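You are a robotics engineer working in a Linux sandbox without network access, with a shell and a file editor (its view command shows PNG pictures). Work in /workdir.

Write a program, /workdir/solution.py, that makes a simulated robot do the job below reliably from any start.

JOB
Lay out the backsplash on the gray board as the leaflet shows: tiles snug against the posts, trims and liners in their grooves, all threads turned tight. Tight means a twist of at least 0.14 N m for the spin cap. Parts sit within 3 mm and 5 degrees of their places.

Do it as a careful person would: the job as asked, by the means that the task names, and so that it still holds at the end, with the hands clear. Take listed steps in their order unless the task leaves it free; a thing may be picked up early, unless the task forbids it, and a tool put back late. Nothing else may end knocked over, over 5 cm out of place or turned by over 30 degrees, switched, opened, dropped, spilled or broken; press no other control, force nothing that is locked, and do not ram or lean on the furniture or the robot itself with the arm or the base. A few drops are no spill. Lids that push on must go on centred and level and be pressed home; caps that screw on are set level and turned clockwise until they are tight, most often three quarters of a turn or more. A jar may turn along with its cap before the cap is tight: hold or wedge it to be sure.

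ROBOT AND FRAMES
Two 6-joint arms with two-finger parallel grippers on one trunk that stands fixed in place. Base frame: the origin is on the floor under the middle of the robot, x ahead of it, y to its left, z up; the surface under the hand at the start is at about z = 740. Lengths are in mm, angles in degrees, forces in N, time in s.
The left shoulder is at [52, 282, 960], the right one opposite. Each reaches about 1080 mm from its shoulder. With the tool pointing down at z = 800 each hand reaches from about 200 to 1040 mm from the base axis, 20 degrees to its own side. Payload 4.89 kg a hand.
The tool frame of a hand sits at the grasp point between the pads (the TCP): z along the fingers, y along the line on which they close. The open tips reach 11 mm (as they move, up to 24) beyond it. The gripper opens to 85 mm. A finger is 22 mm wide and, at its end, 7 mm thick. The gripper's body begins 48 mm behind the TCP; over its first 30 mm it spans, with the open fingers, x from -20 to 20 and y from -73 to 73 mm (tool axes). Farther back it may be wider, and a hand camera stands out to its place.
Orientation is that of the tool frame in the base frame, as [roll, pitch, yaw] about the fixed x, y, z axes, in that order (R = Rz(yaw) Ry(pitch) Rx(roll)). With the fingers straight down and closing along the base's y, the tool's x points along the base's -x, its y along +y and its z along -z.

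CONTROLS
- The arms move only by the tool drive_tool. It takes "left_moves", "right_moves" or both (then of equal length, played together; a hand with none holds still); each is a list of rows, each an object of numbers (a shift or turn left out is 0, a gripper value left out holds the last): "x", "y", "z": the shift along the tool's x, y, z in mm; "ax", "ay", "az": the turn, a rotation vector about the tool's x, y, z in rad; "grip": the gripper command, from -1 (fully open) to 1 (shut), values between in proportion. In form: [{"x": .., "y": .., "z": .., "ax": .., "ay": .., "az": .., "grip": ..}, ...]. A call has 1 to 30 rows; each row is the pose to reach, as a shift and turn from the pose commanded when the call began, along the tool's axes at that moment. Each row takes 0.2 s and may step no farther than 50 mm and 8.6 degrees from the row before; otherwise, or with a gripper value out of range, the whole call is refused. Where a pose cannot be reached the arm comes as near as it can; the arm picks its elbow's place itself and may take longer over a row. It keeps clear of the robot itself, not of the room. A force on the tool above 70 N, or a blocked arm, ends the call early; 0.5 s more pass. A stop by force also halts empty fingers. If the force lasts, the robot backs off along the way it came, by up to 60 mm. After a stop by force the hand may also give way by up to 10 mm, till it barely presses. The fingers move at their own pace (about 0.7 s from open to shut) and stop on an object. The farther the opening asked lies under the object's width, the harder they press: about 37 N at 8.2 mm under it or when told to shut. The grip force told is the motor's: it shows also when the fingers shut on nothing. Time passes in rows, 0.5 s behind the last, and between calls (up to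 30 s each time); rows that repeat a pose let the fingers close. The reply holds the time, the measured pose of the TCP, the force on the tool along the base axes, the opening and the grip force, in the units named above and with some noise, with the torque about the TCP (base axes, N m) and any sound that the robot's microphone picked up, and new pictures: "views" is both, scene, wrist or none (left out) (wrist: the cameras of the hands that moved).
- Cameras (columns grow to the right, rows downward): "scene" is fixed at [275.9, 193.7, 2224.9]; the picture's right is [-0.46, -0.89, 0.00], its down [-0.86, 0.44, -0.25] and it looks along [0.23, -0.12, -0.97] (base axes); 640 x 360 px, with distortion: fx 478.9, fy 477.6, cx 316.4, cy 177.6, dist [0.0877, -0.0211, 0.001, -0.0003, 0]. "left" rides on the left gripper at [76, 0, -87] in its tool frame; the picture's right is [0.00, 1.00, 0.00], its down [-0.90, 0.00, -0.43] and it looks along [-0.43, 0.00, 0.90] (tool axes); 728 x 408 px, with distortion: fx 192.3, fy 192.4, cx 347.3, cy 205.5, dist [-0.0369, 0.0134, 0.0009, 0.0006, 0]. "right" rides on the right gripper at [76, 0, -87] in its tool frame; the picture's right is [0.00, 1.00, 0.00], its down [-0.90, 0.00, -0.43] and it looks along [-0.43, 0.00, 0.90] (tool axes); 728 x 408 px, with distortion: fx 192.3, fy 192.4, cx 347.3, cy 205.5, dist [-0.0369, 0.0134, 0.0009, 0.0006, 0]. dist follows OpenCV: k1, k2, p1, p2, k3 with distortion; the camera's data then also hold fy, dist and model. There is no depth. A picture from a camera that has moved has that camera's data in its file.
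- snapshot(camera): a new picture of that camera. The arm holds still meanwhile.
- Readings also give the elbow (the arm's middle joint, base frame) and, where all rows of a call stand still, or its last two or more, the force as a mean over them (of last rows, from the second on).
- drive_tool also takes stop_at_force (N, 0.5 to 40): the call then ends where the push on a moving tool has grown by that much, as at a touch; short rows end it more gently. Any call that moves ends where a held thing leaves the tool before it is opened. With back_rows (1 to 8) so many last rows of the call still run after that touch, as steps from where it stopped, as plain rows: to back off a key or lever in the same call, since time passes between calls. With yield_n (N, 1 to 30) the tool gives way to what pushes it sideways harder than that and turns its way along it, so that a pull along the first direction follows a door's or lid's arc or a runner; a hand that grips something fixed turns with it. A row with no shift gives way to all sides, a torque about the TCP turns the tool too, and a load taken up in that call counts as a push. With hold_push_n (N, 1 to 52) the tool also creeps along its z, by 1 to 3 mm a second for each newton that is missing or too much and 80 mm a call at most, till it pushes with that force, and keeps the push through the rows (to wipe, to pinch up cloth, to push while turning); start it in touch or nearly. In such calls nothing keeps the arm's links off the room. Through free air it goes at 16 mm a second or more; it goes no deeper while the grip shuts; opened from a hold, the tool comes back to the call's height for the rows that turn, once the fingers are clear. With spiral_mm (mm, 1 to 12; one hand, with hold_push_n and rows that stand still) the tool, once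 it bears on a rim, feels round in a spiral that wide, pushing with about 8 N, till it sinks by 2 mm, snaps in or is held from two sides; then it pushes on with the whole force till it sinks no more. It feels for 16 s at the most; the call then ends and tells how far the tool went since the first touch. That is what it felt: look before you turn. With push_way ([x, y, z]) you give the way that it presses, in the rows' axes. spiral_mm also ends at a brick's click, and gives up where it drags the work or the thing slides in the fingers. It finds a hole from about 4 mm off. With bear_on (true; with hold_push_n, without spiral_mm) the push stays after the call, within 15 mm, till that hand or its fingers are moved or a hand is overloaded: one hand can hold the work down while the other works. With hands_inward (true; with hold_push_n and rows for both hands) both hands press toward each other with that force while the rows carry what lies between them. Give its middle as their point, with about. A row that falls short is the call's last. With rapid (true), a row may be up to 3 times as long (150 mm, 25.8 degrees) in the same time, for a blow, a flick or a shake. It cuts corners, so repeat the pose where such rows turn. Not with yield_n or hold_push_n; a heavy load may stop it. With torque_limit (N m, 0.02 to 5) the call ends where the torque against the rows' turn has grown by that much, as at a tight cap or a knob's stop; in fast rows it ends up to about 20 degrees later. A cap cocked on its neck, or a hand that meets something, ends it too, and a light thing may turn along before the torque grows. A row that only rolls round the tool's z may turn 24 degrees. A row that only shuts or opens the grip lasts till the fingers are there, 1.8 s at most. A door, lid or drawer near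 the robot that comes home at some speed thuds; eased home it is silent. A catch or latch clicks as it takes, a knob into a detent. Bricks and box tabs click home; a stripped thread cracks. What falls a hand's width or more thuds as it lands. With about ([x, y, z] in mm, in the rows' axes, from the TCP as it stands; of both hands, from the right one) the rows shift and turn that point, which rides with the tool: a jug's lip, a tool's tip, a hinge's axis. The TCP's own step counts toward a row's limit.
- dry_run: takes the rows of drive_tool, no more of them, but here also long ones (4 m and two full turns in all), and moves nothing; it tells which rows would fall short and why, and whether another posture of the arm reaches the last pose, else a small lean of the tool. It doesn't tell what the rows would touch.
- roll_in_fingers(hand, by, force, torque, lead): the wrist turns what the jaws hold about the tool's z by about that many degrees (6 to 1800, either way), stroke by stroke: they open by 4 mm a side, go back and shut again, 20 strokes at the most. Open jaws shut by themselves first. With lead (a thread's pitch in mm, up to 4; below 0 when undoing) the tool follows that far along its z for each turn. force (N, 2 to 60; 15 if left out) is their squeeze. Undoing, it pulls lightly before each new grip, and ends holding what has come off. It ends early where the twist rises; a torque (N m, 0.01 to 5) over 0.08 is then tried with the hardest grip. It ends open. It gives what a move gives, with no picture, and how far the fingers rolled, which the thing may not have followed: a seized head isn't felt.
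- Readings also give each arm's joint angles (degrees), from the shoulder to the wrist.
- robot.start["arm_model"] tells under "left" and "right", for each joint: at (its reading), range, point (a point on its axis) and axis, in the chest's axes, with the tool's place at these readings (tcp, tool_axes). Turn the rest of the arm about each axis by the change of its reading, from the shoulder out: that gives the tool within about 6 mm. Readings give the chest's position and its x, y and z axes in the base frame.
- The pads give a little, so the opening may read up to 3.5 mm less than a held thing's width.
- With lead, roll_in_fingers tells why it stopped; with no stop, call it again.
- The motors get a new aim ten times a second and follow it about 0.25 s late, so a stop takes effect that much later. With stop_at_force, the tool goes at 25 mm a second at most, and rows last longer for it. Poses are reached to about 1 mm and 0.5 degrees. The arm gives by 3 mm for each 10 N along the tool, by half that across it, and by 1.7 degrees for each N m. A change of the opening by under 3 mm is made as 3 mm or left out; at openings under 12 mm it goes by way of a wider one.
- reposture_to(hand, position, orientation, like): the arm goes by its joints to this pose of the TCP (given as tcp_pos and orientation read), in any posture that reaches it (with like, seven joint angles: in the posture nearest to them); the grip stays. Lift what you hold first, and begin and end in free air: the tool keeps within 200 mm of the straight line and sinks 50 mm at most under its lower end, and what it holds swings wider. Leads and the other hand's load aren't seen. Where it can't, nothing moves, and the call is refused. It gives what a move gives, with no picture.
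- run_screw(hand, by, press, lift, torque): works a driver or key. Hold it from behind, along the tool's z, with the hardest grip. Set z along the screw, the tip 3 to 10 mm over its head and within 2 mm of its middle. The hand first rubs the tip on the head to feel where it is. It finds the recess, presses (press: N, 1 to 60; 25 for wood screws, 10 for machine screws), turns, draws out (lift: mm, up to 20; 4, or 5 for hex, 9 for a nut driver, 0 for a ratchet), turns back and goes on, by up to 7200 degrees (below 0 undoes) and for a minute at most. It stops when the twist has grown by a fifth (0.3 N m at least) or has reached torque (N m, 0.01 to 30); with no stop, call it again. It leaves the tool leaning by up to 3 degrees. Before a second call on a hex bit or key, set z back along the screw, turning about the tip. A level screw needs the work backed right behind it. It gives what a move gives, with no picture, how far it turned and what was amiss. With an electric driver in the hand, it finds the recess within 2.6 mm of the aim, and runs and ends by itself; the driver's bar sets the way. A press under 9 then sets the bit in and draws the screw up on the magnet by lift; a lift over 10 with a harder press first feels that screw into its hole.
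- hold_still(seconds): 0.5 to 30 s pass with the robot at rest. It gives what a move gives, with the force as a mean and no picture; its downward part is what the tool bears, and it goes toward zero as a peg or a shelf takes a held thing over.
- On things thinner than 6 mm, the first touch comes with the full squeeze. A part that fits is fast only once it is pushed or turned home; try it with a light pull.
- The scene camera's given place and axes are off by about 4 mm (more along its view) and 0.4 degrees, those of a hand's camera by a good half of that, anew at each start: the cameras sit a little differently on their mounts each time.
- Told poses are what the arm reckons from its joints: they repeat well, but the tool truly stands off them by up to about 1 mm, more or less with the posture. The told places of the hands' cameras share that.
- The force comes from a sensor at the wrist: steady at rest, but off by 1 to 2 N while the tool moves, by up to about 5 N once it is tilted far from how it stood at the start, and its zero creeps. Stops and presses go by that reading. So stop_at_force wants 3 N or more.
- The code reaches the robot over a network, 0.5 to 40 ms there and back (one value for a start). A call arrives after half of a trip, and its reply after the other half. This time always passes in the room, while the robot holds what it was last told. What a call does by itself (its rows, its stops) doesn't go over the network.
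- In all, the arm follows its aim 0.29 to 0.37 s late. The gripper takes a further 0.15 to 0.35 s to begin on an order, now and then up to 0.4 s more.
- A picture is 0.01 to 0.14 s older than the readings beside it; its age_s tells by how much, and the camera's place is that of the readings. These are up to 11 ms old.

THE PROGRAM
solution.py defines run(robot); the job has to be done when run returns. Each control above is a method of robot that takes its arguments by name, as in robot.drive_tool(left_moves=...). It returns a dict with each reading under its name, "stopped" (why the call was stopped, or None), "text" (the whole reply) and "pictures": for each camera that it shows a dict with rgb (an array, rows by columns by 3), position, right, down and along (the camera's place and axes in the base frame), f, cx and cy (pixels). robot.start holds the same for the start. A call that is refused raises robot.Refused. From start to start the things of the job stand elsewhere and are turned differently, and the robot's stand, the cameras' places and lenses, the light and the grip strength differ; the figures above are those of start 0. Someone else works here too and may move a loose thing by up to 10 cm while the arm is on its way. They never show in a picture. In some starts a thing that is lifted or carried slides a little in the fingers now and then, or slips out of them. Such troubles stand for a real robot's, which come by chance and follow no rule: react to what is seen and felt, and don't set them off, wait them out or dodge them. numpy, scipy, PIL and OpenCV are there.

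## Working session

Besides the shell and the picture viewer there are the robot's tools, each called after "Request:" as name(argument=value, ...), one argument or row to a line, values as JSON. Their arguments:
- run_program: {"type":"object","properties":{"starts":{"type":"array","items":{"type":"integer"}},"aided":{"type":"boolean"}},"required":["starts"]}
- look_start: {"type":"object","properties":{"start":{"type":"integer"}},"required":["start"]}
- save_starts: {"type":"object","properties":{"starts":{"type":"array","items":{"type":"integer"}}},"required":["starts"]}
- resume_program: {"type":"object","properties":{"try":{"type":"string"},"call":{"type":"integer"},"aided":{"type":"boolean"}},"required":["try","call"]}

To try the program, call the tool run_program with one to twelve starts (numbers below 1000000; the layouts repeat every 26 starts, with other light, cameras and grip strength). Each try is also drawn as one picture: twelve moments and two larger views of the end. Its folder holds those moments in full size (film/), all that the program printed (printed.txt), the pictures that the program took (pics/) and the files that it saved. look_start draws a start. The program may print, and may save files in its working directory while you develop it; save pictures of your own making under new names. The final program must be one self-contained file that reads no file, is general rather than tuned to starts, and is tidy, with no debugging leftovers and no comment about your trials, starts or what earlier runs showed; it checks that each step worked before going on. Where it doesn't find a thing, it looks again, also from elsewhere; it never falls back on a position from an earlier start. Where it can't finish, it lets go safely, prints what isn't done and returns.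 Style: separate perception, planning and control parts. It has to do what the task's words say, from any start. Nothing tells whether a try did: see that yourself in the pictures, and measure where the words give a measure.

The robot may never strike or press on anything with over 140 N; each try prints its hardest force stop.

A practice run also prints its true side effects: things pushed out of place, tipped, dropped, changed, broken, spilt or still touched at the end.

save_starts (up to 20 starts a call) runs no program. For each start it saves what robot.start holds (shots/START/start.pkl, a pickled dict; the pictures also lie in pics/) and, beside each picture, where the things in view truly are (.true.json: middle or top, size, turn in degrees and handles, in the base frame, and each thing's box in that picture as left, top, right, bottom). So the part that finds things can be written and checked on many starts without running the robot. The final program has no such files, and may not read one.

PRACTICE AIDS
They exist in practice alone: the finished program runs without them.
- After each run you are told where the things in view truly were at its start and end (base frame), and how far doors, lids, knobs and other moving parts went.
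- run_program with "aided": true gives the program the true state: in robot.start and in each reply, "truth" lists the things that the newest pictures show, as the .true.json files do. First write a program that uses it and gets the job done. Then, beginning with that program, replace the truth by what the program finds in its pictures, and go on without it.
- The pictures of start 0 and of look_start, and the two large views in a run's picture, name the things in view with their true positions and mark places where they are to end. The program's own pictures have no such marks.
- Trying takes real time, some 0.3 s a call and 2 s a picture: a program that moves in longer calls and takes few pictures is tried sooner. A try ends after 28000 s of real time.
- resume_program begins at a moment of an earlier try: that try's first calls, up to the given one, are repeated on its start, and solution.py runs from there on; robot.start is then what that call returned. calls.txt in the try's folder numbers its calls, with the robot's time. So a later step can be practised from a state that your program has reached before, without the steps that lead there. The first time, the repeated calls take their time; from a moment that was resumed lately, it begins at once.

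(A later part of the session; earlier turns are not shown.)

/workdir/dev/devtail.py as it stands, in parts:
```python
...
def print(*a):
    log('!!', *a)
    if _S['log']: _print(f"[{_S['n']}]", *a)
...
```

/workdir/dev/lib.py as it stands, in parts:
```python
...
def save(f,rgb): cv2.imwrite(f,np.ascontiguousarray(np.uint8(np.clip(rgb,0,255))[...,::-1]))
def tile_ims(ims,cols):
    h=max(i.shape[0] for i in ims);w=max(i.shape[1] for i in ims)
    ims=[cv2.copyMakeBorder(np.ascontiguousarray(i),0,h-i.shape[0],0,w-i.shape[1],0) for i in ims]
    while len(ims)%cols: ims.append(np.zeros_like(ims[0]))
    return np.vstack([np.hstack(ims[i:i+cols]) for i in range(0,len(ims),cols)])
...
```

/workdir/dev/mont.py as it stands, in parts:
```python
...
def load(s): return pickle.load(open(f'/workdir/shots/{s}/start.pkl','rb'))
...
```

```bash
cd /workdir && sed -n 1,300p src/b_see.py
```

```text
# ======================================================================================
# Perception: pictures, colours, fitting of shapes and finding of things
# ======================================================================================

def ramp(value, zero, one):
    return np.clip((value - zero) / (one - zero), 0, 1)


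def golden(red, blue):
    return ramp(-red - blue, 0.08, 0.3) * ramp(blue, 0.15, 0.05)


def glaring(red, light):
    return ramp(red, -0.1, -0.2) * ramp(light, 0.5, 0.65)


def neutral(red, blue):
    return ramp(blue - red, 0.15, 0.33) * ramp(blue - red, 0.9, 0.7)


# Colours are logarithms, relative to the table's brown: red over green, blue over green, and green.
TINTS = {
    'blue': lambda red, blue, light: blue - 0.3 * red,
    'red': lambda red, blue, light: red,
    'teal': lambda red, blue, light: -red,
    'white': lambda red, blue, light: np.exp(light) / 2,
    'yellow': lambda red, blue, light: 0.3 * light - red - blue,
    'brass': lambda red, blue, light: np.exp(light) * (1 - 0.58 * np.exp(blue)) / 1.3,
    'black': lambda red, blue, light: np.minimum(blue - red, 0.55) - 0.6 * light,
    'gray': lambda red, blue, light: np.exp(light) / 1.5,
    'paper': lambda red, blue, light: blue - red + 0.5 * light,
}
SHARES = {
    'blue': lambda red, blue, light: ramp(blue, 0.38, 0.6) * ramp(red, -0.25, -0.4),
    'red': lambda red, blue, light: ramp(red, 0.25, 0.55) * ramp(blue, -0.5, -0.3),
    'teal': lambda red, blue, light: ramp(red, -0.38, -0.58) * ramp(blue, 0.55, 0.4) * ramp(blue, 0.05, 0.15),
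    'white': lambda red, blue, light: neutral(red, blue) * ramp(light, 0.25, 0.5),
    'yellow': lambda red, blue, light: golden(red, blue) * ramp(light, -0.05, 0.25),
    'brass': lambda red, blue, light: np.maximum(golden(red, blue), glaring(red, light)),
    'black': lambda red, blue, light: neutral(red, blue) * ramp(light, 0.5, 0.25),
    'gray': lambda red, blue, light: neutral(red, blue) * ramp(light, -0.05, 0.2),
    'paper': lambda red, blue, light: neutral(red, blue) * ramp(light, -0.1, 0.15),
    'table': lambda red, blue, light: ramp(np.hypot(red, blue), 0.25, 0.12),
}


class Picture:
    """A camera picture with its geometry."""

    def __init__(self, data, anchor, mount, blinds):
        axes = Rotation.from_matrix(np.c_[data['right'], data['down'], data['along']]).as_matrix()
        self.told = anchor @ pose(data['position'], rotation=axes)
        self.frame = nudged(self.told, mount)
        self.focus = np.array([data['f'], data.get('fy', data['f'])])
        self.centre = np.array([data['cx'], data['cy']])
        self.distortion = np.array(data.get('dist', np.zeros(5)), float)
        self.blinds = list(blinds)    # (solid, pose) of what hides the view: the robot's hands
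        self.rgb = data['rgb'].astype(np.float32)
        self.size = np.array(self.rgb.shape[1::-1])
        red, green, blue = np.log((self.rgb + 8) / (self._table_colour() + 8)).transpose(2, 0, 1)
        self.red, self.blue, self.light = red - green, blue - green, green
        self._images = {}

    @property
    def eye(self):
        return self.frame[:3, 3]

    def _table_colour(self):
        red, green, blue = self.rgb[::3, ::3].reshape(-1, 3).T + 1
        brown = (abs(np.log(red / green) - 0.32) < 0.15) & (abs(np.log(green / blue) - 0.36) < 0.17)
        if brown.sum() < 100:
            return np.float32([135, 98, 68])
        return np.median(np.c_[red, green, blue][brown], axis=0) - 1

    def project(self, points, frame=None):
        local = apply(inverse(self.frame if frame is None else frame), points)
        x, y = np.moveaxis(np.clip(local[..., :2] / np.maximum(local[..., 2:], 1e-3), -2.5, 2.5), -1, 0)
        k1, k2, p1, p2, k3 = self.distortion
        r2 = x * x + y * y
        gain = np.maximum(1 + r2 * (k1 + r2 * (k2 + r2 * k3)), 0.7)
        return self.centre + self.focus * np.stack([x * gain + 2 * p1 * x * y + p2 * (r2 + 2 * x * x),
                                                    y * gain + 2 * p2 * x * y + p1 * (r2 + 2 * y * y)], -1)

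    def shows(self, points, things=()):
        """Which points lie in the picture and behind neither a hand nor one of the things."""
        pixels = self.project(points)
        seen = ((pixels > 4) & (pixels < self.size - 5)).all(-1)
        for solid, frame in self.blinds + list(things):
            rays = points[seen] - self.eye
            seen[seen] = (1 - solid.entry(frame, self.eye, rays)) * np.linalg.norm(rays, axis=-1) < 1.5
        return seen

    def move(self, change):
        """Moves the camera, and the hands with it."""
        self.told, self.frame = change @ self.told, change @ self.frame
        self.blinds = [(solid, change @ frame) for solid, frame in self.blinds]

    @staticmethod
    def sample(image, pixels):
        return ndimage.map_coordinates(image, [pixels[..., 1], pixels[..., 0]], order=1, mode='nearest')

    def tint(self, colour):
        """An image that is higher on things of this colour than around them."""
        if ('tint', colour) not in self._images:
            self._images['tint', colour] = TINTS[colour](self.red, self.blue, self.light)
        return self._images['tint', colour]

    def share(self, colour):
        """How surely each pixel has this colour, from 0 to 1."""
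        if ('share', colour) not in self._images:
            self._images['share', colour] = SHARES[colour](self.red, self.blue, self.light)
        return self._images['share', colour]


class Edges:
    """Points on a thing's edges, paired with the places where a picture shows those edges.

    `outward` points across each edge to the side on which the tint is lower.
    """

    def __init__(self, picture, tint, frame, points, tangents, outward, reach, spacing):
        self.picture, self.points = picture, points
        world = apply(frame, points)
        pixels = picture.project(world)
        along = picture.project(world + 0.1 * tangents @ frame[:3, :3].T) - pixels
        across = picture.project(world + 0.1 * outward @ frame[:3, :3].T) - pixels
        self.weights = np.minimum(np.linalg.norm(along, axis=1) * 10 * spacing / 4, 1)
        along = unit(along)
        self.normals = along[:, ::-1] * [1, -1]
        self.normals *= np.where((self.normals * across).sum(1) < 0, -1, 1)[:, None]
        self.pixels, self.strength = pixels, np.zeros(len(points))
        if not len(points):
            return
        steps = np.arange(-reach - 2.5, reach + 2.6, 0.25)
        lines = pixels[:, None] + steps[:, None] * self.normals[:, None]
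        profile = np.mean([picture.sample(tint, lines + k * along[:, None]) for k in (-1, 0, 1)], axis=0)
        fall = -4 * ndimage.gaussian_filter1d(profile, 2.5, axis=1, order=1, mode='nearest')
        peaks = (fall >= np.roll(fall, 1, 1)) & (fall > np.roll(fall, -1, 1)) & (abs(steps) <= reach)
        merit = np.where(peaks, fall * np.exp(-0.5 * (steps / reach) ** 2), -1)
        rows, best = np.arange(len(points)), np.clip(merit.argmax(1), 1, len(steps) - 2)
        before, top, after = (fall[rows, best + k] for k in (-1, 0, 1))
        found = steps[best] + 0.125 * np.clip((after - before) / (2 * top - before - after + 1e-9), -1, 1)
        self.pixels = pixels + found[:, None] * self.normals
        self.strength = np.where(merit[rows, best] > 0, ramp(top, 0.02, 0.05), 0)

    def misfit(self, frame, camera=None):
        """By how many pixels each seen edge lies outside the modelled one."""
        modelled = self.picture.project(apply(frame, self.points), camera)
        return ((self.pixels - modelled) * self.normals).sum(1)


def outline_edges(picture, solid, colour, frame, reach, things=()):
    """The edges between a solid and its background, as far as nothing hides them."""
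    sight = apply(inverse(frame), picture.eye) - solid.points
    rim = ((solid.first * sight).sum(1) > 0) != ((solid.second * sight).sum(1) > 0)
    points, tangents, sight = solid.points[rim], solid.tangents[rim], sight[rim]
    outward = unit(np.cross(tangents, sight))
    outward *= np.sign((outward * (solid.first + solid.second)[rim]).sum(1))[:, None]
    pixel = outward * np.linalg.norm(sight, axis=1, keepdims=True) / picture.focus[0]
    keep = picture.shows(apply(frame, points - pixel), things)
    for distance in (0.3, 2.0):
        beside = apply(frame, points + distance * pixel)
        keep &= picture.shows(beside, things)
        keep &= np.isinf(solid.entry(frame, picture.eye, beside - picture.eye))
    return Edges(picture, picture.tint(colour), frame, points[keep], tangents[keep], outward[keep],
                 reach, solid.spacing)


def board_rims(spacing=5.0):
    """Points, tangents and dark sides along the board's outline and the rims of its recesses."""
    rows = []
    for x, y, *size in RECESSES + [(0, 0, *BOARD_SIZE)]:
        for axis, side in itertools.product((0, 1), (1, -1)):
            normal, tangent, half = side * np.eye(3)[axis], np.eye(3)[1 - axis], size[1 - axis] / 2 - 3
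            dark = normal if tuple(size) == BOARD_SIZE else -normal
            rows += [([x, y, 0] + normal * size[axis] / 2 + tangent * place, tangent, dark)
                     for place in np.linspace(-half, half, max(3, round(2 * half / spacing)))]
    return np.array(rows).transpose(1, 0, 2)


BOARD_RIMS = board_rims()


def board_edges(picture, frame, reach, things=()):
    points, tangents, dark = BOARD_RIMS
    sight = apply(inverse(frame), picture.eye) - points
    distance = np.linalg.norm(sight, axis=1, keepdims=True)
    keep = ((sight * dark).sum(1) < 0.3 * sight[:, 2]) & (distance[:, 0] < 3.5 * sight[:, 2])
    for side in (-2.5, 2.5):
        keep &= picture.shows(apply(frame, points + side * dark * distance / picture.focus[0] + 0.2 * UP), things)
    return Edges(picture, picture.tint('gray'), frame, points[keep], tangents[keep], dark[keep], reach, 5.0)


def robust_solve(misfit, weights, values, spreads, scale, rounds=3):
    """Gauss-Newton on misfit(values), with outliers played down and values drawn toward zero."""
    values = values.copy()
    for _ in range(rounds):
        residual = misfit(values)
        slopes = np.column_stack([(misfit(values + step) - residual) / 0.01
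                                  for step in 0.01 * np.eye(len(values))])
        trust = weights / (1 + (residual / scale) ** 2) ** 2 / scale ** 2
        normal = slopes.T @ (slopes * trust[:, None]) + np.diag(spreads ** -2.0)
        values -= np.linalg.solve(normal, slopes.T @ (trust * residual) + values / spreads ** 2)
    return values


class Fit:
    """The pose that brings a thing's edges onto those in the pictures.

    find_edges(pose, reach) gives a list of Edges; `spreads` tells how far the pose may be
    from `guess` along and about each of its axes; `reaches` are the search widths in pixels.
    """

    def __init__(self, find_edges, guess, spreads, reaches):
        spreads = np.r_[spreads, 0.25]    # the last value is how much blur swells the thing
        values = np.zeros(7)
        self.pose, self.support, self.amount, self.ends = guess, 0.0, 0.0, 0.0
        for reach in reaches:
            groups = find_edges(self.pose, reach)
            weights = np.concatenate([group.weights for group in groups])
            strength = np.concatenate([group.strength for group in groups])
            if (weights * strength).sum() < 3:
                self.support = self.amount = 0.0
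                return

            def misfit(trial):
                frame = nudged(guess, trial[:6])
                return np.concatenate([group.misfit(frame) for group in groups]) - trial[6]

            values = robust_solve(misfit, weights * strength, values, spreads, reach / 2)
            self.pose = nudged(guess, values[:6])
            confirmed = weights * strength * ramp(abs(misfit(values)), 1.3, 0.7)
            self.amount = confirmed.sum()
            self.support = self.amount / weights.sum()    # the share of the edges that was confirmed
            along = abs(np.concatenate([group.points[:, 0] for group in groups]))
            ends = along > along.max() - 0.1
            self.ends = (confirmed[ends].sum() + 1) / (weights[ends].sum() + 1)    # that share at the ends


LYING_FLAT = np.array([8, 8, 0.3, 0.05, 0.05, 8])
SURE = 0.4    # the score from which a fit counts as the part


def fit_part(pictures, kind, guess, spreads=LYING_FLAT, reaches=(5, 3, 2, 1.5), things=()):
    """A Fit, with a score from 0 to 1 that also asks whether the part has its colour."""
    fit = Fit(lambda frame, reach: [outline_edges(picture, kind.skin, kind.colour, frame, reach, things)
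                                    for picture in pictures], guess, spreads, reaches)
    core = apply(fit.pose, kind.skin.core)
    shares = np.concatenate([picture.sample(picture.share(kind.colour),
                                            picture.project(core[picture.shows(core, things)]))
                             for picture in pictures])
    fit.kind, fit.fill = kind, shares.sum() / max(len(shares), 4)
    fit.score = fit.support * fit.fill
    return fit


def fit_board(picture, guess, spreads=(2, 2, 0.5, 0.1, 0.1, 0.3), reaches=(3, 2, 1.2), things=()):
    return Fit(lambda frame, reach: [board_edges(picture, frame, reach, things)], guess, spreads, reaches)


def calibrate(pictures, board):
    """How a hand's camera really sits on its mount, from views of the board at a known height.

    Returns the step from the told to the true camera frame, and the board's pose.
    """
    spreads = np.array([20, 20, 0.02, 0.2, 0.2, 3] + [3, 3, 3, 0.4, 0.4, 0.4] + [0.3])
    values = np.zeros(13)
    for reach in (7, 4, 2.5, 1.5, 1.2):
        for picture in pictures:
            picture.frame = nudged(picture.told, values[6:12])
        groups = [board_edges(picture, nudged(board, values[:6]), reach) for picture in pictures]

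        def misfit(trial):
            frame = nudged(board, trial[:6])
            return np.concatenate([group.misfit(frame, nudged(group.picture.told, trial[6:12]))
                                   for group in groups]) - trial[12]

        weights = np.concatenate([group.weights * group.strength for group in groups])
        values = robust_solve(misfit, weights, values, spreads, reach / 2)
    support = (weights * (abs(misfit(values)) < 1)).sum() / sum(group.weights.sum() for group in groups)
    return values[6:12], nudged(board, values[:6]), support


class TopView:
    """Pictures laid together onto a level plane, on a grid whose rows follow x and columns y."""

    def __init__(self, pictures, centre, half_size, height, cell, things=()):
        self.cell, self.layers = cell, []
        half = np.ceil(np.broadcast_to(half_size, 2) / cell).astype(int)
        grid = np.mgrid[-half[0]:half[0] + 1, -half[1]:half[1] + 1].transpose(1, 2, 0) * cell
        self.points = np.dstack([grid + centre[:2], np.full(grid.shape[:2], height)])
        coarse = self.points[::2, ::2]
        for picture in pictures:
            sight = picture.eye - coarse
            weight = picture.shows(coarse, things) * sight[..., 2] / np.linalg.norm(sight, axis=-1) ** 3
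            weight = cv2.resize(weight * picture.focus[0] ** 2, self.points.shape[1::-1])
            self.layers.append((picture, picture.project(self.points), weight))
        self.total = sum(weight for _, _, weight in self.layers)    # pixels per square mm
```

```bash
cd /workdir && sed -n 301,600p src/b_see.py
```

```text
    def share(self, colour):
        return sum(weight * picture.sample(picture.share(colour), pixels)
                   for picture, pixels, weight in self.layers) / (self.total + 1e-3)

    def covered(self, solid, frame, margin):
        """The cells over which the solid stands."""
        outline = cv2.convexHull(np.float32(apply(frame, solid.corners)[:, :2] - self.points[0, 0, :2]))
        outline = np.int32(np.round(outline[:, 0, ::-1] / self.cell))
        mask = cv2.fillConvexPoly(np.zeros(self.total.shape, np.uint8), outline, 1)
        return ndimage.distance_transform_edt(mask == 0) * self.cell <= margin


def match_rectangle(view, inside, around, size, margin, yaws, count):
    """The best places and yaws for a rectangle that is filled with one map and framed by another."""
    length, width, margin = (max(1, round(value / view.cell)) for value in (*size, margin))
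    rows, columns = inside.shape
    side = int(np.hypot(rows, columns)) + 2
    best, best_yaw = np.full(inside.shape, -1, np.float32), np.zeros(inside.shape)
    for yaw in yaws:
        warp = cv2.getRotationMatrix2D(((columns - 1) / 2, (rows - 1) / 2), -yaw, 1)
        warp[:, 2] += [(side - columns) / 2, (side - rows) / 2]
        filled, framed = (cv2.warpAffine(np.float32(image), warp, (side, side)) for image in (inside, around))
        gap = margin // 2
        inner = (width + 2 * gap | 1, length + 2 * gap | 1)
        outer = (inner[0] + 2 * margin, inner[1] + 2 * margin)
        frame = (cv2.boxFilter(framed, -1, outer, normalize=False)
                 - cv2.boxFilter(framed, -1, inner, normalize=False)) / (np.prod(outer) - np.prod(inner))
        score = cv2.blur(filled, (width | 1, length | 1)) * (0.3 + 0.7 * frame)
        score = cv2.warpAffine(score, warp, (columns, rows), flags=cv2.INTER_LINEAR | cv2.WARP_INVERSE_MAP)
        best_yaw[score > best] = yaw
        best = np.maximum(best, score)
    matches = []
    while len(matches) < count and best.max() > 0.35:
        cell = np.unravel_index(best.argmax(), best.shape)
        frame = pose(view.points[cell], best_yaw[cell])
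        matches.append((best[cell], frame))
        local = abs(apply(inverse(frame), view.points))
        best[(local[..., 0] < 0.6 * size[0] + 8) & (local[..., 1] < 0.6 * size[1] + 8)] = -1
    return matches


WORK_AREA = (np.array([750.0, 0.0]), np.array([480.0, 760.0]))    # its middle and half its size


def find_board(pictures):
    view = TopView(pictures, *WORK_AREA, BOARD_Z, 5.0)
    gray = view.share('gray')
    for _, frame in match_rectangle(view, gray, 1 - gray, BOARD_SIZE, 15, np.arange(-45, 46, 2.5), 2):
        fit = Fit(lambda trial, reach: [board_edges(picture, trial, reach) for picture in pictures],
                  frame, np.array([15, 15, 0.1, 0.05, 0.05, 3]), (6, 4, 3))
        if fit.support > 0.3:
            return fit.pose
    return None


def find_leaflet(pictures, board):
    """The leaflet's pose: a white sheet behind the board, with something else all around it."""
    def rim(inset):
        bottom = [(0, y, inset) for y in np.linspace(-200, 200, 11)]
        sides = [(0, side * (210 - inset), z) for side in (1, -1) for z in np.linspace(15, 90, 5)]
        return apply(SHEET_ON_LEAFLET, bottom + sides)

    places = np.mgrid[120:480:6, -360:360:8, 0:1].reshape(3, -1).T + [*board[:2, 3], TABLE_Z]
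    picture, best = pictures[-1], (0.0, None)
    for yaw in np.arange(-21, 22, 3):
        inside, outside = (picture.sample(picture.share('paper'), picture.project(
            places[:, None] + rim(inset) @ turn('z', yaw).T)) for inset in (7, -9))
        score = (inside * (1 - outside)).mean(1)
        best = max(best, (score.max(), pose(places[score.argmax()], yaw)), key=lambda entry: entry[0])
    if best[0] < 0.35:
        return None
    fit = Fit(lambda frame, reach: [outline_edges(picture, SHEET, 'paper', frame, reach)],
              best[1] @ SHEET_ON_LEAFLET, np.array([8, 8, 8, 2, 1, 2]), (5, 3, 2))
    return fit.pose @ inverse(SHEET_ON_LEAFLET)


def read_pattern(picture, leaflet):
    """The tiles' colours in the leaflet's panel "from above": front row, then back row, from the left."""
    sheet, scale = leaflet @ SHEET_ON_LEAFLET, 0.325

    def sampled(image, centres, offsets):
        return picture.sample(image, picture.project(apply(sheet, centres[:, None] + offsets)))

    centres = np.mgrid[0:1, -125:-75:0.5, 30:62:0.5].reshape(3, -1).T
    caps = np.array([(0, scale * y, 0) for y in POCKETS_Y])
    ring = np.array([(0, y, z) for y, z in circle(7, 6)])
    redness = np.min([sampled(picture.red, centres + cap, ring).mean(1) for cap in caps], axis=0)
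    if redness.max() < 0.15:
        return None
    tiles = centres[redness.argmax()] + scale * np.array([(0, y, x) for x, y in TILE_PLACES])
    patch = np.mgrid[0:1, -7:8, -3:4].reshape(3, -1).T
    red, blue = (np.median(sampled(image, tiles, patch), axis=1) for image in (picture.red, picture.blue))
    paper = np.array([(0, y, 4) for y in range(-200, 0, 10)])
    red, blue = (value - np.median(sampled(image, paper, np.zeros((1, 3))))
                 for value, image in ((red, picture.red), (blue, picture.blue)))
    return ['teal' if r < -0.25 else 'yellow' if b < -0.35 else 'white' for r, b in zip(red, blue)]


def spot_parts(pictures, kind, count, area, known, height):
    """Rough poses, with their merits, for level parts at this height and away from the known things."""
    level = height + {POST: 4, CAP: 8}.get(kind, 12)
    view = TopView(pictures, *area, level, 2.0 if kind.small else 3.0,
                   [thing for thing in known if thing[0] is LEAFLET])
    inside = view.share(kind.colour)
    around = view.share('table') if height == TABLE_Z else 1 - inside
    for solid, frame in known:
        if apply(frame, solid.corners)[:, 2].max() > height + 3:
            inside[view.covered(solid, frame, 3)] = 0
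        elif solid is not BOARD:
            inside[view.covered(solid, frame, 3)] *= 0.5
        else:
            continue
        around[view.covered(solid, frame, 12)] = 1
    size = np.array([kind.length, kind.width]) - (8 if kind.small else 3)
    yaws = [0] if kind.small else np.arange(0, 180, np.clip(700 / kind.length, 2, 6))
    return [(merit, pose((*frame[:2, 3], height), yaw_of(frame)))
            for merit, frame in match_rectangle(view, inside, around, size, 20, yaws, count)]


def likely_yaws(kind):
    """The turns to try from a rough pose, which tells nothing of a small part's yaw."""
    return range(0, kind.period, 22) if kind.small else [0]


def best_of(fits):
    return max(fits, key=lambda fit: fit.score, default=None)


def fit_roughly(pictures, kind, guess, things):
    """The best Fit of a level part from a rough pose. A bar's sides don't tell where it ends."""
    fit = best_of(fit_part(pictures, kind, guess @ pose(yaw=yaw), things=things) for yaw in likely_yaws(kind))
    if kind.standing in BARS and fit.score > 0.75 * SURE and fit.ends < 0.7:
        steps = int(min(kind.length / 2, 110) / 6)
        slid = [fit_part(pictures, kind, fit.pose @ pose((6 * step, 0, 0)), things=things)
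                for step in range(-steps, steps + 1)]
        fit = max(slid, key=lambda other: other.score * (1 + other.ends))
    return fit


def find_parts(pictures, kind, count, area, known):
    """Fits of up to `count` parts that stand on the table, away from the known things."""
    fits = []
    for merit, frame in spot_parts(pictures, kind, count + 3, area, known, TABLE_Z):
        fits.append(fit_roughly(nearest_pictures(pictures, frame[:3, 3], known), kind, frame, known))
        fits[-1].score *= merit
    found = []
    for fit in sorted(fits, key=lambda fit: -fit.score):
        if fit.score > 0.28 and not overlaps(kind, fit.pose, [(kind.solid, other.pose) for other in found]):
            found.append(fit)
    return found[:count]


def find_fallen(pictures, kind, area, known, guesses=()):
    """The Fit of a part that may lie on the board or on other parts: level, aslant or toppled; or None.

    A toppled bar is fitted with its top to either side. If the pictures cannot tell which is right,
    it is taken to have fallen away from the middle of the area.
    """
    candidates = [(kind, guess) for guess in guesses]
    for stance, height in itertools.product(kind.stances, TABLE_Z + TILE_THICKNESS * np.arange(5)):
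        candidates += [(stance, resting_pose(stance, frame @ pose(yaw=yaw), known))
                   for _, frame in spot_parts(pictures, stance, 3, area, known, height)
                   for yaw in ((0, 180) if stance.toppled else likely_yaws(kind))]
    spreads, fits = np.array([8, 8, 2, 3, min(3, 300 / kind.length), 8]), []
    for (stance, guess), reaches in itertools.product(candidates, ((8, 5, 3, 2, 1.5), (4, 2.5, 1.5))):
        fit = fit_part(nearest_pictures(pictures, guess[:3, 3], known), stance, guess, spreads, reaches, known)
        if kind.standing in BARS:
            fit.score *= 0.4 + 0.6 * ramp(fit.ends, 0.25, 0.75)    # a groove or a longer bar has the same sides
        if stance.toppled and (fit.pose[:2, 3] - area[0]) @ fit.pose[:2, 1] < 0:
            fit.score -= 0.02
        fits.append(fit)
    return best_of(fit for fit in fits if fit.score > SURE and not overlaps(fit.kind, fit.pose, known))


def overlaps(kind, frame, things):
    core = apply(frame, kind.solid.core)
    return any((solid.distance(place, core) < -0.5).mean() > 0.3 for solid, place in things)


def nearest_pictures(pictures, point, things, count=3):
    """The pictures that show the point best."""
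    def merit(picture):
        sight = picture.eye - point
        return picture.shows(point[None] + 12 * UP, things)[0] * sight[2] / np.linalg.norm(sight) ** 3

    return sorted(pictures, key=merit, reverse=True)[:count]


class Part:
    def __init__(self, kind, frame):
        self.kind, self.pose = kind, frame
        self.placed = False    # it has been seen to sit in its place
        self.lost = False      # it is no longer at its pose
        self.misses = 0        # failed tries in a row to pick it up


class Scene:
    """Where everything is believed to be."""

    def __init__(self):
        self.board = self.leaflet = None
        self.parts = []

    def things(self, without=None):
        fixed = [(BOARD, self.board), (LEAFLET, self.leaflet)]
        return [(solid, frame) for solid, frame in fixed if frame is not None] + [
            (part.kind.solid, part.pose) for part in self.parts if part is not without and not part.lost]

    def loose(self, kind):
        return [part for part in self.parts if part.kind.standing is kind and not (part.placed or part.lost)]


def align(picture, scene):
    """The small level move of a camera that brings the board, if it is near, to its known place."""
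    board = scene.board
    eye = apply(inverse(board), picture.eye)
    if eye[2] < 260 and (abs(eye[:2]) < np.array(BOARD_SIZE) / 2 + 70).all():
        fit = fit_board(picture, board, np.array([1, 1, 0.01, 0.001, 0.001, 0.15]), things=scene.things()[1:])
        log('align', step_between(board, fit.pose)[[0, 1, 5]], round(fit.support, 2), round(fit.amount))  # DEV
        if fit.amount > 25 and fit.support > 0.35:
            return board @ inverse(fit.pose)
    return np.eye(4)


def shortfall(scene, slots, kind):
    """How many more parts of a kind the places need than the scene has."""
    return sum(slot.kind is kind for slot in slots) - sum(part.kind.standing is kind for part in scene.parts)


def add_missing(scene, slots, pictures):
    """Adds parts that the places need and the scene lacks, as far as the pictures show them."""
    for kind in (LONG_TRIM, TILES['yellow'], TILES['teal'], TILES['white'], SHORT_TRIM, LINER, CAP, POST):
        if shortfall(scene, slots, kind) > 0:
            fits = find_parts(pictures, kind, shortfall(scene, slots, kind), WORK_AREA, scene.things())
            scene.parts += [Part(kind, levelled(fit.pose)) for fit in fits]


def in_view(picture, part, things):
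    """Whether the picture should show the part well."""
    core = apply(part.pose, part.kind.skin.core)
    sight = picture.eye - part.pose[:3, 3]
    return np.linalg.norm(sight) < min(450, 1.8 * sight[2]) and picture.shows(core, things).mean() > 0.7


def review(scene, pictures, wanted=None):
    """Brings the loose parts in view up to date; one that is gone is looked for near by."""
    for part in sorted(scene.parts, key=lambda part: part is not wanted):
        things = scene.things(part)
        near = [picture for picture in pictures if part is wanted or in_view(picture, part, things)]
        if part.placed or part.lost or not near:
            continue
        fit = (fit_roughly if part is wanted else fit_part)(near, part.kind, part.pose, things=things)
        if fit.score < SURE:
            log('review', part.kind.name, part.pose[:2, 3], round(fit.score, 2), round(fit.fill, 2))  # DEV
            area = (part.pose[:2, 3], 140 + part.kind.length / 2)
            fit = best_of([fit] + find_parts(pictures, part.kind, 1, area, things))
            log('   then', fit.pose[:2, 3], round(fit.score, 2))  # DEV
        if fit.score > 0.75 * SURE:
            part.pose = levelled(fit.pose)
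        elif part is wanted or fit.fill < 0.3:
            part.lost = True


def confirm(scene, part, far, near):
    """Whether the part still lies where the far picture showed it; if so its pose is refined."""
    things = scene.things(part)
    check = fit_part([near], part.kind, part.pose, things=things)
    change = step_between(part.pose, check.pose)
    log('confirm', round(check.score, 2), change[[0, 1, 5]])  # DEV
    if check.score < 0.75 * SURE or np.linalg.norm(change[:2]) > 4:
        return False
    fit = fit_part([far, near], part.kind, levelled(check.pose), reaches=(3, 2, 1.5), things=things)
    part.pose = levelled(fit.pose)
    return True


def fit_held(picture, kind, tool, held, things, slides):
    """The part's pose in the fingers. `slides` are shifts along the tool that it may have made."""
    spreads = np.array([1, 0.6, 0.25, 0.2, 0.4, 4 if kind.small else 0.3])
    fit = fit_part([picture], kind, tool @ held, spreads, things=things)
    log('fit_held', round(fit.support, 2), round(fit.amount))  # DEV
    for slide in slides if fit.support < 0.85 else ():
        other = fit_part([picture], kind, tool @ shifted(held, slide), spreads * [2, 1, 4, 1, 8, 1], things=things)
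        if other.support > 0.7 and other.amount > 1.15 * fit.amount + 2:
            fit = other
            log('   slid', slide, round(fit.support, 2), round(fit.amount))  # DEV
    return inverse(tool) @ fit.pose if fit.support > SURE else held


def fit_placed(pictures, part, place, things):
    """A Fit for a part on the board: it is seated in its place, or else near where it was left."""
    spreads = np.array([3, 3, 0.7, 1, min(1, 150 / part.kind.length), 4])
    seated = pose(place[:3, 3], yaw_of(part.pose if part.kind is CAP else place))
    return best_of([fit_part(pictures, part.kind, seated, spreads / 2, (2.5, 2, 1.5), things),
                    fit_part(pictures, part.kind, part.pose, spreads, things=things)])
```

```bash
cd /workdir && ls runs/029_start79 runs/029_start79/pics | head -80; cat runs/029_start79/printed.txt; cat dev/lib.py; cat dev/t19.py; cat dev/build.py; cat dev/devtail.py
```

```text
runs/029_start79:
calls.txt
film
film.png
pics
printed.txt
solution.py

runs/029_start79/pics:
000_left.json
000_left.png
000_right.json
000_right.png
000_scene.json
000_scene.png
002_left.json
002_left.png
004_left.json
004_left.png
007_left.json
007_left.png
009_right.json
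009_right.png
011_right.json
011_right.png
014_right.json
014_right.png
024_left.json
024_left.png
027_left.json
027_left.png
029_left.json
029_left.png
032_left.json
032_left.png
044_right.json
044_right.png
047_right.json
047_right.png
049_right.json
049_right.png
052_right.json
052_right.png
054_right.json
054_right.png
058_left.json
058_left.png
062_left.json
062_left.png
083_left.json
083_left.png
087_left.json
087_left.png
092_left.json
092_left.png
105_left.json
105_left.png
107_left.json
107_left.png
111_left.json
111_left.png
136_right.json
136_right.png
139_right.json
139_right.png
146_right.json
146_right.png
162_right.json
162_right.png
166_left.json
166_left.png
169_left.json
169_left.png
193_right.json
193_right.png
214_left.json
214_left.png
216_left.json
216_left.png
218_left.json
right post: something is in the way of the post
right post: the post is not where it was
right post: the post is not where it was
right post: the post is not where it was
right post: no post was found
right post: the post is not where it was
right post: no post was found
right post: the post is not where it was
right post: the post is not where it was
right post: no post was found
right post: the post is not where it was
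right post: the post is not where it was
right post: the post is not where it was
right post: the post is not where it was
Giving up: the right post could not be fitted
Not done: right post, front tile 1 (teal), front tile 2 (white), front tile 3 (white), front tile 4 (yellow), back tile 1 (white), back tile 2 (yellow), back tile 3 (teal), back tile 4 (teal), left spin cap, middle spin cap, right spin cap, left short trim, right short trim, long trim, left liner, right liner
import glob,pickle,sys,time,json
for f in sorted(glob.glob('/workdir/src/*.py'))+['/workdir/dev/devtail.py']: exec(compile(open(f).read(),f,'exec'))
print=_print
def toolof(r,h): return pose(r[h+'_tcp_pos'],rotation=turn('xyz',r[h+'_orientation']))
def tool_from_cam(d):
    cam=pose(d['position'],rotation=np.c_[d['right'],d['down'],d['along']])
    a=np.arctan2(0.43,0.903)
    m=pose([76,0,-87],rotation=np.c_[[0,1,0],[-np.cos(a),0,-np.sin(a)],[-np.sin(a),0,np.cos(a)]])
    return cam@inverse(m)
def picof(r,mount=np.zeros(6),h=None,gap=85):
    h=h or list(r['pictures'])[0]
    d=r['pictures'][h];t=tool_from_cam(d)
    p=Picture(d,np.eye(4),mount,[(gripper(gap),t)]);p.tool=t
    return p
def snap(d,n,**k):
    r=pickle.load(open(f'{d}/snap_{n}.pkl','rb')); return picof(r,**k),r
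def save(f,rgb): cv2.imwrite(f,np.ascontiguousarray(np.uint8(np.clip(rgb,0,255))[...,::-1]))
def tile_ims(ims,cols):
    h=max(i.shape[0] for i in ims);w=max(i.shape[1] for i in ims)
    ims=[cv2.copyMakeBorder(np.ascontiguousarray(i),0,h-i.shape[0],0,w-i.shape[1],0) for i in ims]
    while len(ims)%cols: ims.append(np.zeros_like(ims[0]))
    return np.vstack([np.hstack(ims[i:i+cols]) for i in range(0,len(ims),cols)])
KINDS=_KINDS
def loadall(f):
    out=[]
    with open(f,'rb') as h:
        try:
            while True: out.append(pickle.load(h))
        except EOFError: pass
    return out
class Run:
    def __init__(s,d):
        s.d=d if '/' in d else glob.glob(f'/workdir/runs/{d}*')[0]; s.rec=loadall(s.d+'/record.pkl'); s.looks={l['n']:l for l in loadall(s.d+'/looks.pkl')}
    def get(s,n):
        l=s.looks[n]; r=s.rec[n][2]; d=r['pictures'][l['hand']]; d=dict(d,rgb=cv2.imdecode(d['rgb'],1))
        p=Picture(d,np.eye(4),np.zeros(6),[(gripper(g),t) for g,t in l['hands']]); p.frame,p.told=l['frame'],l['told']
        p.tool,p.held,p.truth,p.caller,p.n,p.gap=l['tool'],l['held'],r.get('truth',[]),l['caller'],n,l['gap']
        sc=Scene(); sc.board,sc.leaflet=l['board'],l['leaflet']; p.load=None
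        for k,f,sl,lost,held in l['parts']:
            q=Part(KINDS[k],f); q.placed,q.lost=bool(sl),lost; sc.parts.append(q)
            if held: p.load=q
        _S['truth']=p.truth
        return p,sc
def overlay(p,kind,frame,things=(),reach=3,scale=4,pad=25,extra=None):
    e=outline_edges(p,kind.skin,kind.colour,frame,reach,things)
    px=p.project(apply(frame,kind.solid.corners)); lo=np.clip(px.min(0)-pad,0,p.size-30).astype(int); hi=np.clip(px.max(0)+pad,30,p.size).astype(int)
    src=p.rgb if extra is None else np.dstack([extra]*3)
    im=cv2.resize(np.uint8(np.clip(src[lo[1]:hi[1],lo[0]:hi[0]],0,255)),None,fx=scale,fy=scale,interpolation=cv2.INTER_CUBIC)
    T=lambda q:tuple(np.int32((q-lo+0.5)*scale).tolist())
    for m,f,st in zip(p.project(apply(frame,e.points)),e.pixels,e.strength):
        cv2.circle(im,T(m),1,(0,255,0),-1)
        if st>0: cv2.circle(im,T(f),1,(255,0,255),-1)
    return np.ascontiguousarray(im[::-1,::-1])
NAMES=_NAMES; S=_S
from lib import *
R=Run(sys.argv[1])
for k in range(int(sys.argv[2]),int(sys.argv[3])+1):
    name,kw,r=R.rec[k]
    h=kw.get('camera') or ('left' if 'left_moves' in kw else 'right')
    if name=='snapshot': print(k,name); continue
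    rows=kw.get(h+'_moves',[])
    print(k,name,h,len(rows),'grip' ,rows and rows[0].get('grip'),{a:b for a,b in kw.items() if 'moves' not in a},r[h+'_tcp_pos'],r[h+'_orientation'],'gap',r[h+'_finger_gap'],r[h+'_wrist_force'],r['stopped'],r['time_s'])
# build.py final | dev [replay_dir upto]
import sys,glob
src=''.join(open(f).read() for f in sorted(glob.glob('/workdir/src/*.py')))
if sys.argv[1]=='final':
    src=''.join(l for l in src.splitlines(True) if not l.rstrip().endswith('# DEV'))
else:
    src+=open('/workdir/dev/devtail.py').read()
    if len(sys.argv)>2: src=src.replace('RESUME = None',f"RESUME = ('/workdir/{sys.argv[2]}', {sys.argv[3]})")
compile(src,'s','exec')
open('/workdir/solution.py','w').write(src)


# ---- DEV wrapper: logging, recording and replay
import pickle, time, os, glob, json, sys
np.set_printoptions(precision=2, suppress=True, linewidth=200)
_S = {'n': 0, 't': 0, 'truth': [], 'log': None}
_NAMES = {'leveling post': POST, 'teal glazed tile': TILES['teal'], 'white glazed tile': TILES['white'], 'yellow glazed tile': TILES['yellow'], 'brass edge trim': LONG_TRIM, 'pencil liner': LINER, 'short end trim': SHORT_TRIM, 'spin cap': CAP}
_print = print
def log(*a):
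    a = [round(float(x), 2) if isinstance(x, (float, np.floating)) else x for x in a]
    _print(f"[{_S['n']} {_S['t']:.0f}]", *a, file=_S['log'], flush=True)
def print(*a):
    log('!!', *a)
    if _S['log']: _print(f"[{_S['n']}]", *a)
def truth_of(part):
    mid = apply(part.pose, [0, 0, part.kind.height / 2])
    c = [t for t in _S['truth'] if _NAMES.get(t['name']) is part.kind.standing]
    if not c: return ''
    t = min(c, key=lambda t: np.linalg.norm(t['centre'] - mid))
    return f"T{np.round(t['centre'] - mid, 1)} y{wrap(t['yaw'] - yaw_of(part.pose), part.kind.period):.1f} t{t['tilt']}"
class Recorder:
    def __init__(s, robot, replay=None, upto=0):
        s.robot, s.calls, s.upto, s.replay = robot, [], upto, replay
        s.Refused = robot.Refused if robot else RuntimeError
        if replay:
            s.old = []
            with open(replay + '/record.pkl', 'rb') as f:
                try:
                    while True: s.old.append(pickle.load(f))
                except EOFError: pass
        s.start = s.unpack(s.old[0][2]) if replay else robot.start
        s.out = open('record.pkl', 'wb') if robot else None
        s.keep('start', {}, s.start)
    def unpack(s, r):
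        r = dict(r)
        r['pictures'] = {c: dict(p, rgb=cv2.imdecode(p['rgb'], 1)) for c, p in r.get('pictures', {}).items()}
        return r
    def keep(s, name, k, r):
        if s.out:
            q = dict(r); q['pictures'] = {c: dict(p, rgb=cv2.imencode('.png', p['rgb'])[1]) for c, p in r.get('pictures', {}).items()}
            pickle.dump((name, k, q), s.out); s.out.flush()
    def __getattr__(s, name):
        def call(**k):
            if s.replay and _S['n'] < s.upto:
                if _S['n'] + 1 >= len(s.old): raise SystemExit('end of record')
                old = s.old[_S['n'] + 1]
                if old[0] != name or {x for x in k if 'moves' in x} != {x for x in old[1] if 'moves' in x}: raise SystemExit(f"replay differs at {_S['n'] + 1}: {name} {list(k)} vs {old[0]} {list(old[1])}")
                r = s.unpack(old[2])
            else:
                r = getattr(s.robot, name)(**k)
            _S['n'] += 1; _S['t'] = r.get('time_s', _S['t'])
            if r.get('truth') and r.get('pictures'): _S['truth'] = r['truth']
            s.keep(name, k, r)
            if r.get('stopped') and 'asked' not in r['stopped']: log('STOP', r['stopped'])
            for l in r.get('text', '').split('\n'):
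                if 'sound' in l or 'short' in l: log('TEXT', l[:200])
            return r
        return call
_look = Job.look
def _dump_look(job, hand):
    p = _look(job, hand)
    state = dict(n=_S['n'], hand=hand.name, frame=p.frame, told=p.told, tool=hand.tool, gap=hand.gap, held=hand.held, caller=[sys._getframe(k).f_code.co_name for k in (1, 2)],
                 hands=[(round(h.gap), h.tool) for h in job.hands.values()], board=job.scene.board, leaflet=job.scene.leaflet,
                 parts=[(q.kind.name + '*' * q.kind.toppled, q.pose, q.placed, q.lost, q is hand.load) for q in job.scene.parts])
    with open('looks.pkl', 'ab') as f: pickle.dump(state, f)
    return p
Job.look = _dump_look
_KINDS = {k.name + '*' * k.toppled: k for q in [POST, CAP, *TILES.values(), *BARS] for k in q.stances}
def _state(job):
    parts = [(q.kind.name + '*' * q.kind.toppled, q.pose, q.placed, q.lost) for q in job.scene.parts]
    return dict(board=job.scene.board, leaflet=job.scene.leaflet, parts=parts, pattern=[s.kind.colour for s in job.slots[3:11]],
                slots=[job.scene.parts.index(s.part) if s.part in job.scene.parts else None for s in job.slots],
                hands={n: dict(anchor=h.anchor, mount=h.mount, aim=h.aim, held=h.held, load=job.scene.parts.index(h.load) if h.load else None,
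                               readings={k: v for k, v in h.readings.items() if k not in ('pictures', 'truth')}) for n, h in job.hands.items()})
def _restore(job, st):
    job.scene.board, job.scene.leaflet = st['board'], st['leaflet']
    for k, f, placed, lost in st['parts']:
        q = Part(_KINDS[k], f); q.placed, q.lost = placed, lost; job.scene.parts.append(q)
    job.slots = plan_slots(job.scene.board, st['pattern'])
    for s, i in zip(job.slots, st['slots']): s.part = None if i is None else job.scene.parts[i]
    for n, h in job.hands.items():
        h.__dict__.update(st['hands'][n]); h.load = None if h.load is None else job.scene.parts[h.load]
_advance = Job.advance
def _dump_advance(job, slot):
    with open('states.pkl', 'ab') as f: pickle.dump((_S['n'], _state(job)), f)
    return _advance(job, slot)
Job.advance = _dump_advance
_run = run
RESUME = None
def run(robot):
    _S['log'] = open('log.txt', 'w')
    if RESUME:
        with open(RESUME[0] + '/states.pkl', 'rb') as f:
            while True:
                n, st = pickle.load(f)
                if n == RESUME[1]: break
        Job.prepare = lambda job: _restore(job, st)
    if os.path.exists('/workdir/dev/hook.py'): exec(open('/workdir/dev/hook.py').read(), globals())
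    _run(Recorder(robot))
```

```bash
cd /workdir; cat dev/hook_topple.py; cat dev/hook_79.py; cat dev/ed.py
```

```text
# practice set-up: lay the loose liners on their sides before the job goes on
_work = Job.work
def _toppling(job):
    for k, part in enumerate([p for p in job.scene.parts if not p.placed and p.kind is LINER]):
        name = 'left' if part.pose[1, 3] > 0 else 'right'
        hand = job.use(name)
        slot = job.slots[-1]
        grasp = min((Grasp(name, LINER, 15, y) for y in (0, 180)), key=lambda g: abs(posture(name, g.tool(part.pose))[1]))
        review(job.scene, [job.look_over(part, name, 0, 130)], part)
        hand.grip(grasp.gap); job.travel(hand, grasp.hover(part.pose)); job.close_on(part, grasp, part.pose); job.rise(hand)
        spot = pose((SPOTS[k][0], SPOTS[k][1] * HANDS[name], TABLE_Z), SPOTS[k][2])
        opts = [spot @ pose(yaw=y) @ pose((0, 0, 7), rotation=turn('x', r)) for y in (0, 180) for r in (42, -42)]
        opts = [f for f in opts if reaches(name, f @ inverse(hand.held), wrist_turn=130)]
        f = opts[SPOTS[k][3] % len(opts)]; tool = f @ inverse(hand.held)
        job.travel(hand, shifted(tool, 50 * UP)); hand.move(tool); hand.release(34); hand.move(hand.aim @ pose((0, 0, -50))); hand.move(shifted(hand.aim, 60 * UP))
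        log('TOPPLE', part.pose[:3, 3], 'top toward', unit(f[:2, 2]))
        part.lost = True; part.pose = shifted(spot, 40 * f[:3, 2] * [1, 1, 0])
        job.trace(part)
        log('   top seen toward', part.pose[:3, 1])
    _work(job)
Job.work = _toppling
SPOTS = [(640, 420, 70, 0), (620, 400, 20, 1)]
_lower=Job.lower
def _l(job,hand,goal,level=0.0,force=4.0):
    if _S['n']>140: job.look(hand); log('before lower',truth_of(hand.load))
    h=_lower(job,hand,goal,level,force)
    if _S['n']>140: job.look(hand); log('after lower',truth_of(hand.load))
    return h
Job.lower=_l
_adv=Job.advance
def _a(job,slot):
    if _S['n']>150: raise RuntimeError('end')
    return _adv(job,slot)
Job.advance=_a
def sub(f, a, b):
    f='/workdir/src/'+{'a':'a_geom','b':'b_see','c':'c_plan','d':'d_ctrl'}[f]+'.py'
    s=open(f).read(); assert s.count(a)==1,(f,a,s.count(a))
    open(f,'w').write(s.replace(a,b))
def span(f, a, b, new):
    f='/workdir/src/'+{'a':'a_geom','b':'b_see','c':'c_plan','d':'d_ctrl'}[f]+'.py'
    s=open(f).read(); assert s.count(a)==1,(f,a,s.count(a))
    i=s.index(a); j=s.index(b,i+1) if b else len(s)
    open(f,'w').write(s[:i]+new+s[j:])
```

```bash
cd /workdir && sed -n 125,225p runs/029_start79/calls.txt | cut -c1-220; for n in 136 139 146 162; do python3 -c "
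import json;d=json.load(open('runs/029_start79/pics/${n}_right.json'));print($n,d['position'],d['along'])"; done
```

```text
125 207.5 s drive_tool
126 208.7 s drive_tool
127 209.8 s drive_tool
128 210.8 s drive_tool
129 211.9 s drive_tool
130 213.7 s drive_tool
131 216.5 s drive_tool
132 217.6 s drive_tool
133 218.8 s drive_tool
134 220.0 s drive_tool
135 221.1 s drive_tool
136 222.8 s drive_tool
137 222.8 s snapshot
138 227.4 s drive_tool
139 230.6 s drive_tool
140 230.7 s snapshot
141 232.8 s drive_tool
142 233.8 s drive_tool
143 233.9 s snapshot
144 235.1 s drive_tool
145 237.3 s drive_tool
146 238.8 s drive_tool
147 239.8 s drive_tool
148 243.7 s drive_tool
149 248.3 s drive_tool
150 249.2 s drive_tool
151 250.4 s drive_tool
152 251.5 s drive_tool
153 253.1 s drive_tool
154 254.2 s drive_tool
155 256.1 s drive_tool
156 257.2 s drive_tool
157 258.2 s drive_tool
158 259.2 s drive_tool
159 260.3 s drive_tool
160 263.0 s drive_tool
161 267.6 s drive_tool
162 269.5 s drive_tool
163 273.7 s drive_tool
164 273.7 s snapshot
165 274.9 s drive_tool
166 277.0 s drive_tool
167 279.3 s drive_tool
168 280.3 s drive_tool
169 281.8 s drive_tool
170 282.8 s drive_tool
171 283.9 s drive_tool
172 284.9 s drive_tool
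173 286.0 s drive_tool
174 287.6 s drive_tool
175 289.5 s drive_tool
176 290.6 s drive_tool
177 291.6 s drive_tool
178 292.6 s drive_tool
179 293.7 s drive_tool
180 294.8 s drive_tool
181 299.0 s drive_tool
182 301.7 s drive_tool
183 301.7 s snapshot
184 304.4 s drive_tool
185 304.5 s snapshot
186 307.2 s drive_tool
187 307.2 s snapshot
188 310.4 s drive_tool
189 310.5 s snapshot
190 312.4 s drive_tool
191 312.4 s snapshot
192 314.1 s drive_tool
193 314.2 s snapshot
194 317.6 s drive_tool
195 320.5 s drive_tool
196 320.6 s snapshot
197 322.5 s drive_tool
198 322.5 s snapshot
199 324.2 s drive_tool
200 324.2 s snapshot
201 330.4 s drive_tool
202 330.4 s snapshot
203 332.1 s drive_tool
204 333.1 s drive_tool
205 335.6 s drive_tool
206 335.7 s snapshot
207 338.4 s drive_tool
208 338.4 s snapshot
209 341.2 s drive_tool
210 341.2 s snapshot
211 359.7 s drive_tool
212 359.8 s snapshot
213 361.8 s drive_tool
214 361.8 s snapshot
215 366.1 s drive_tool
216 369.1 s drive_tool
217 369.1 s snapshot
218 371.0 s drive_tool
219 371.1 s snapshot
220 372.8 s drive_tool
221 372.8 s snapshot
222 376.2 s drive_tool
223 379.2 s drive_tool
224 379.2 s snapshot
225 381.1 s drive_tool
136 [568.3, -9.6, 953.5] [0.4282, 0.0011, -0.9037]
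139 [569.1, -10.2, 922.7] [0.4287, 0.0015, -0.9035]
146 [568.7, -8.6, 884.2] [0.4329, -0.0087, -0.9014]
162 [604.2, -8.1, 911.3] [0.4262, -0.0068, -0.9045]
```

```bash
cd /workdir && cd dev && python3 -c "
from lib import *
ims=[cv2.imread(f'../runs/029_start79/pics/{n}.png')[...,::-1] for n in ('136_right','139_right','146_right','162_right')]
save('../tmp/a.png',tile_ims(ims,2))
"; ls ../runs/029_start79/film
```

```text
00_0s.png
01_36s.png
02_62s.png
03_125s.png
04_176s.png
05_253s.png
06_318s.png
07_465s.png
08_677s.png
09_903s.png
10_1018s.png
11_1172s.png
```

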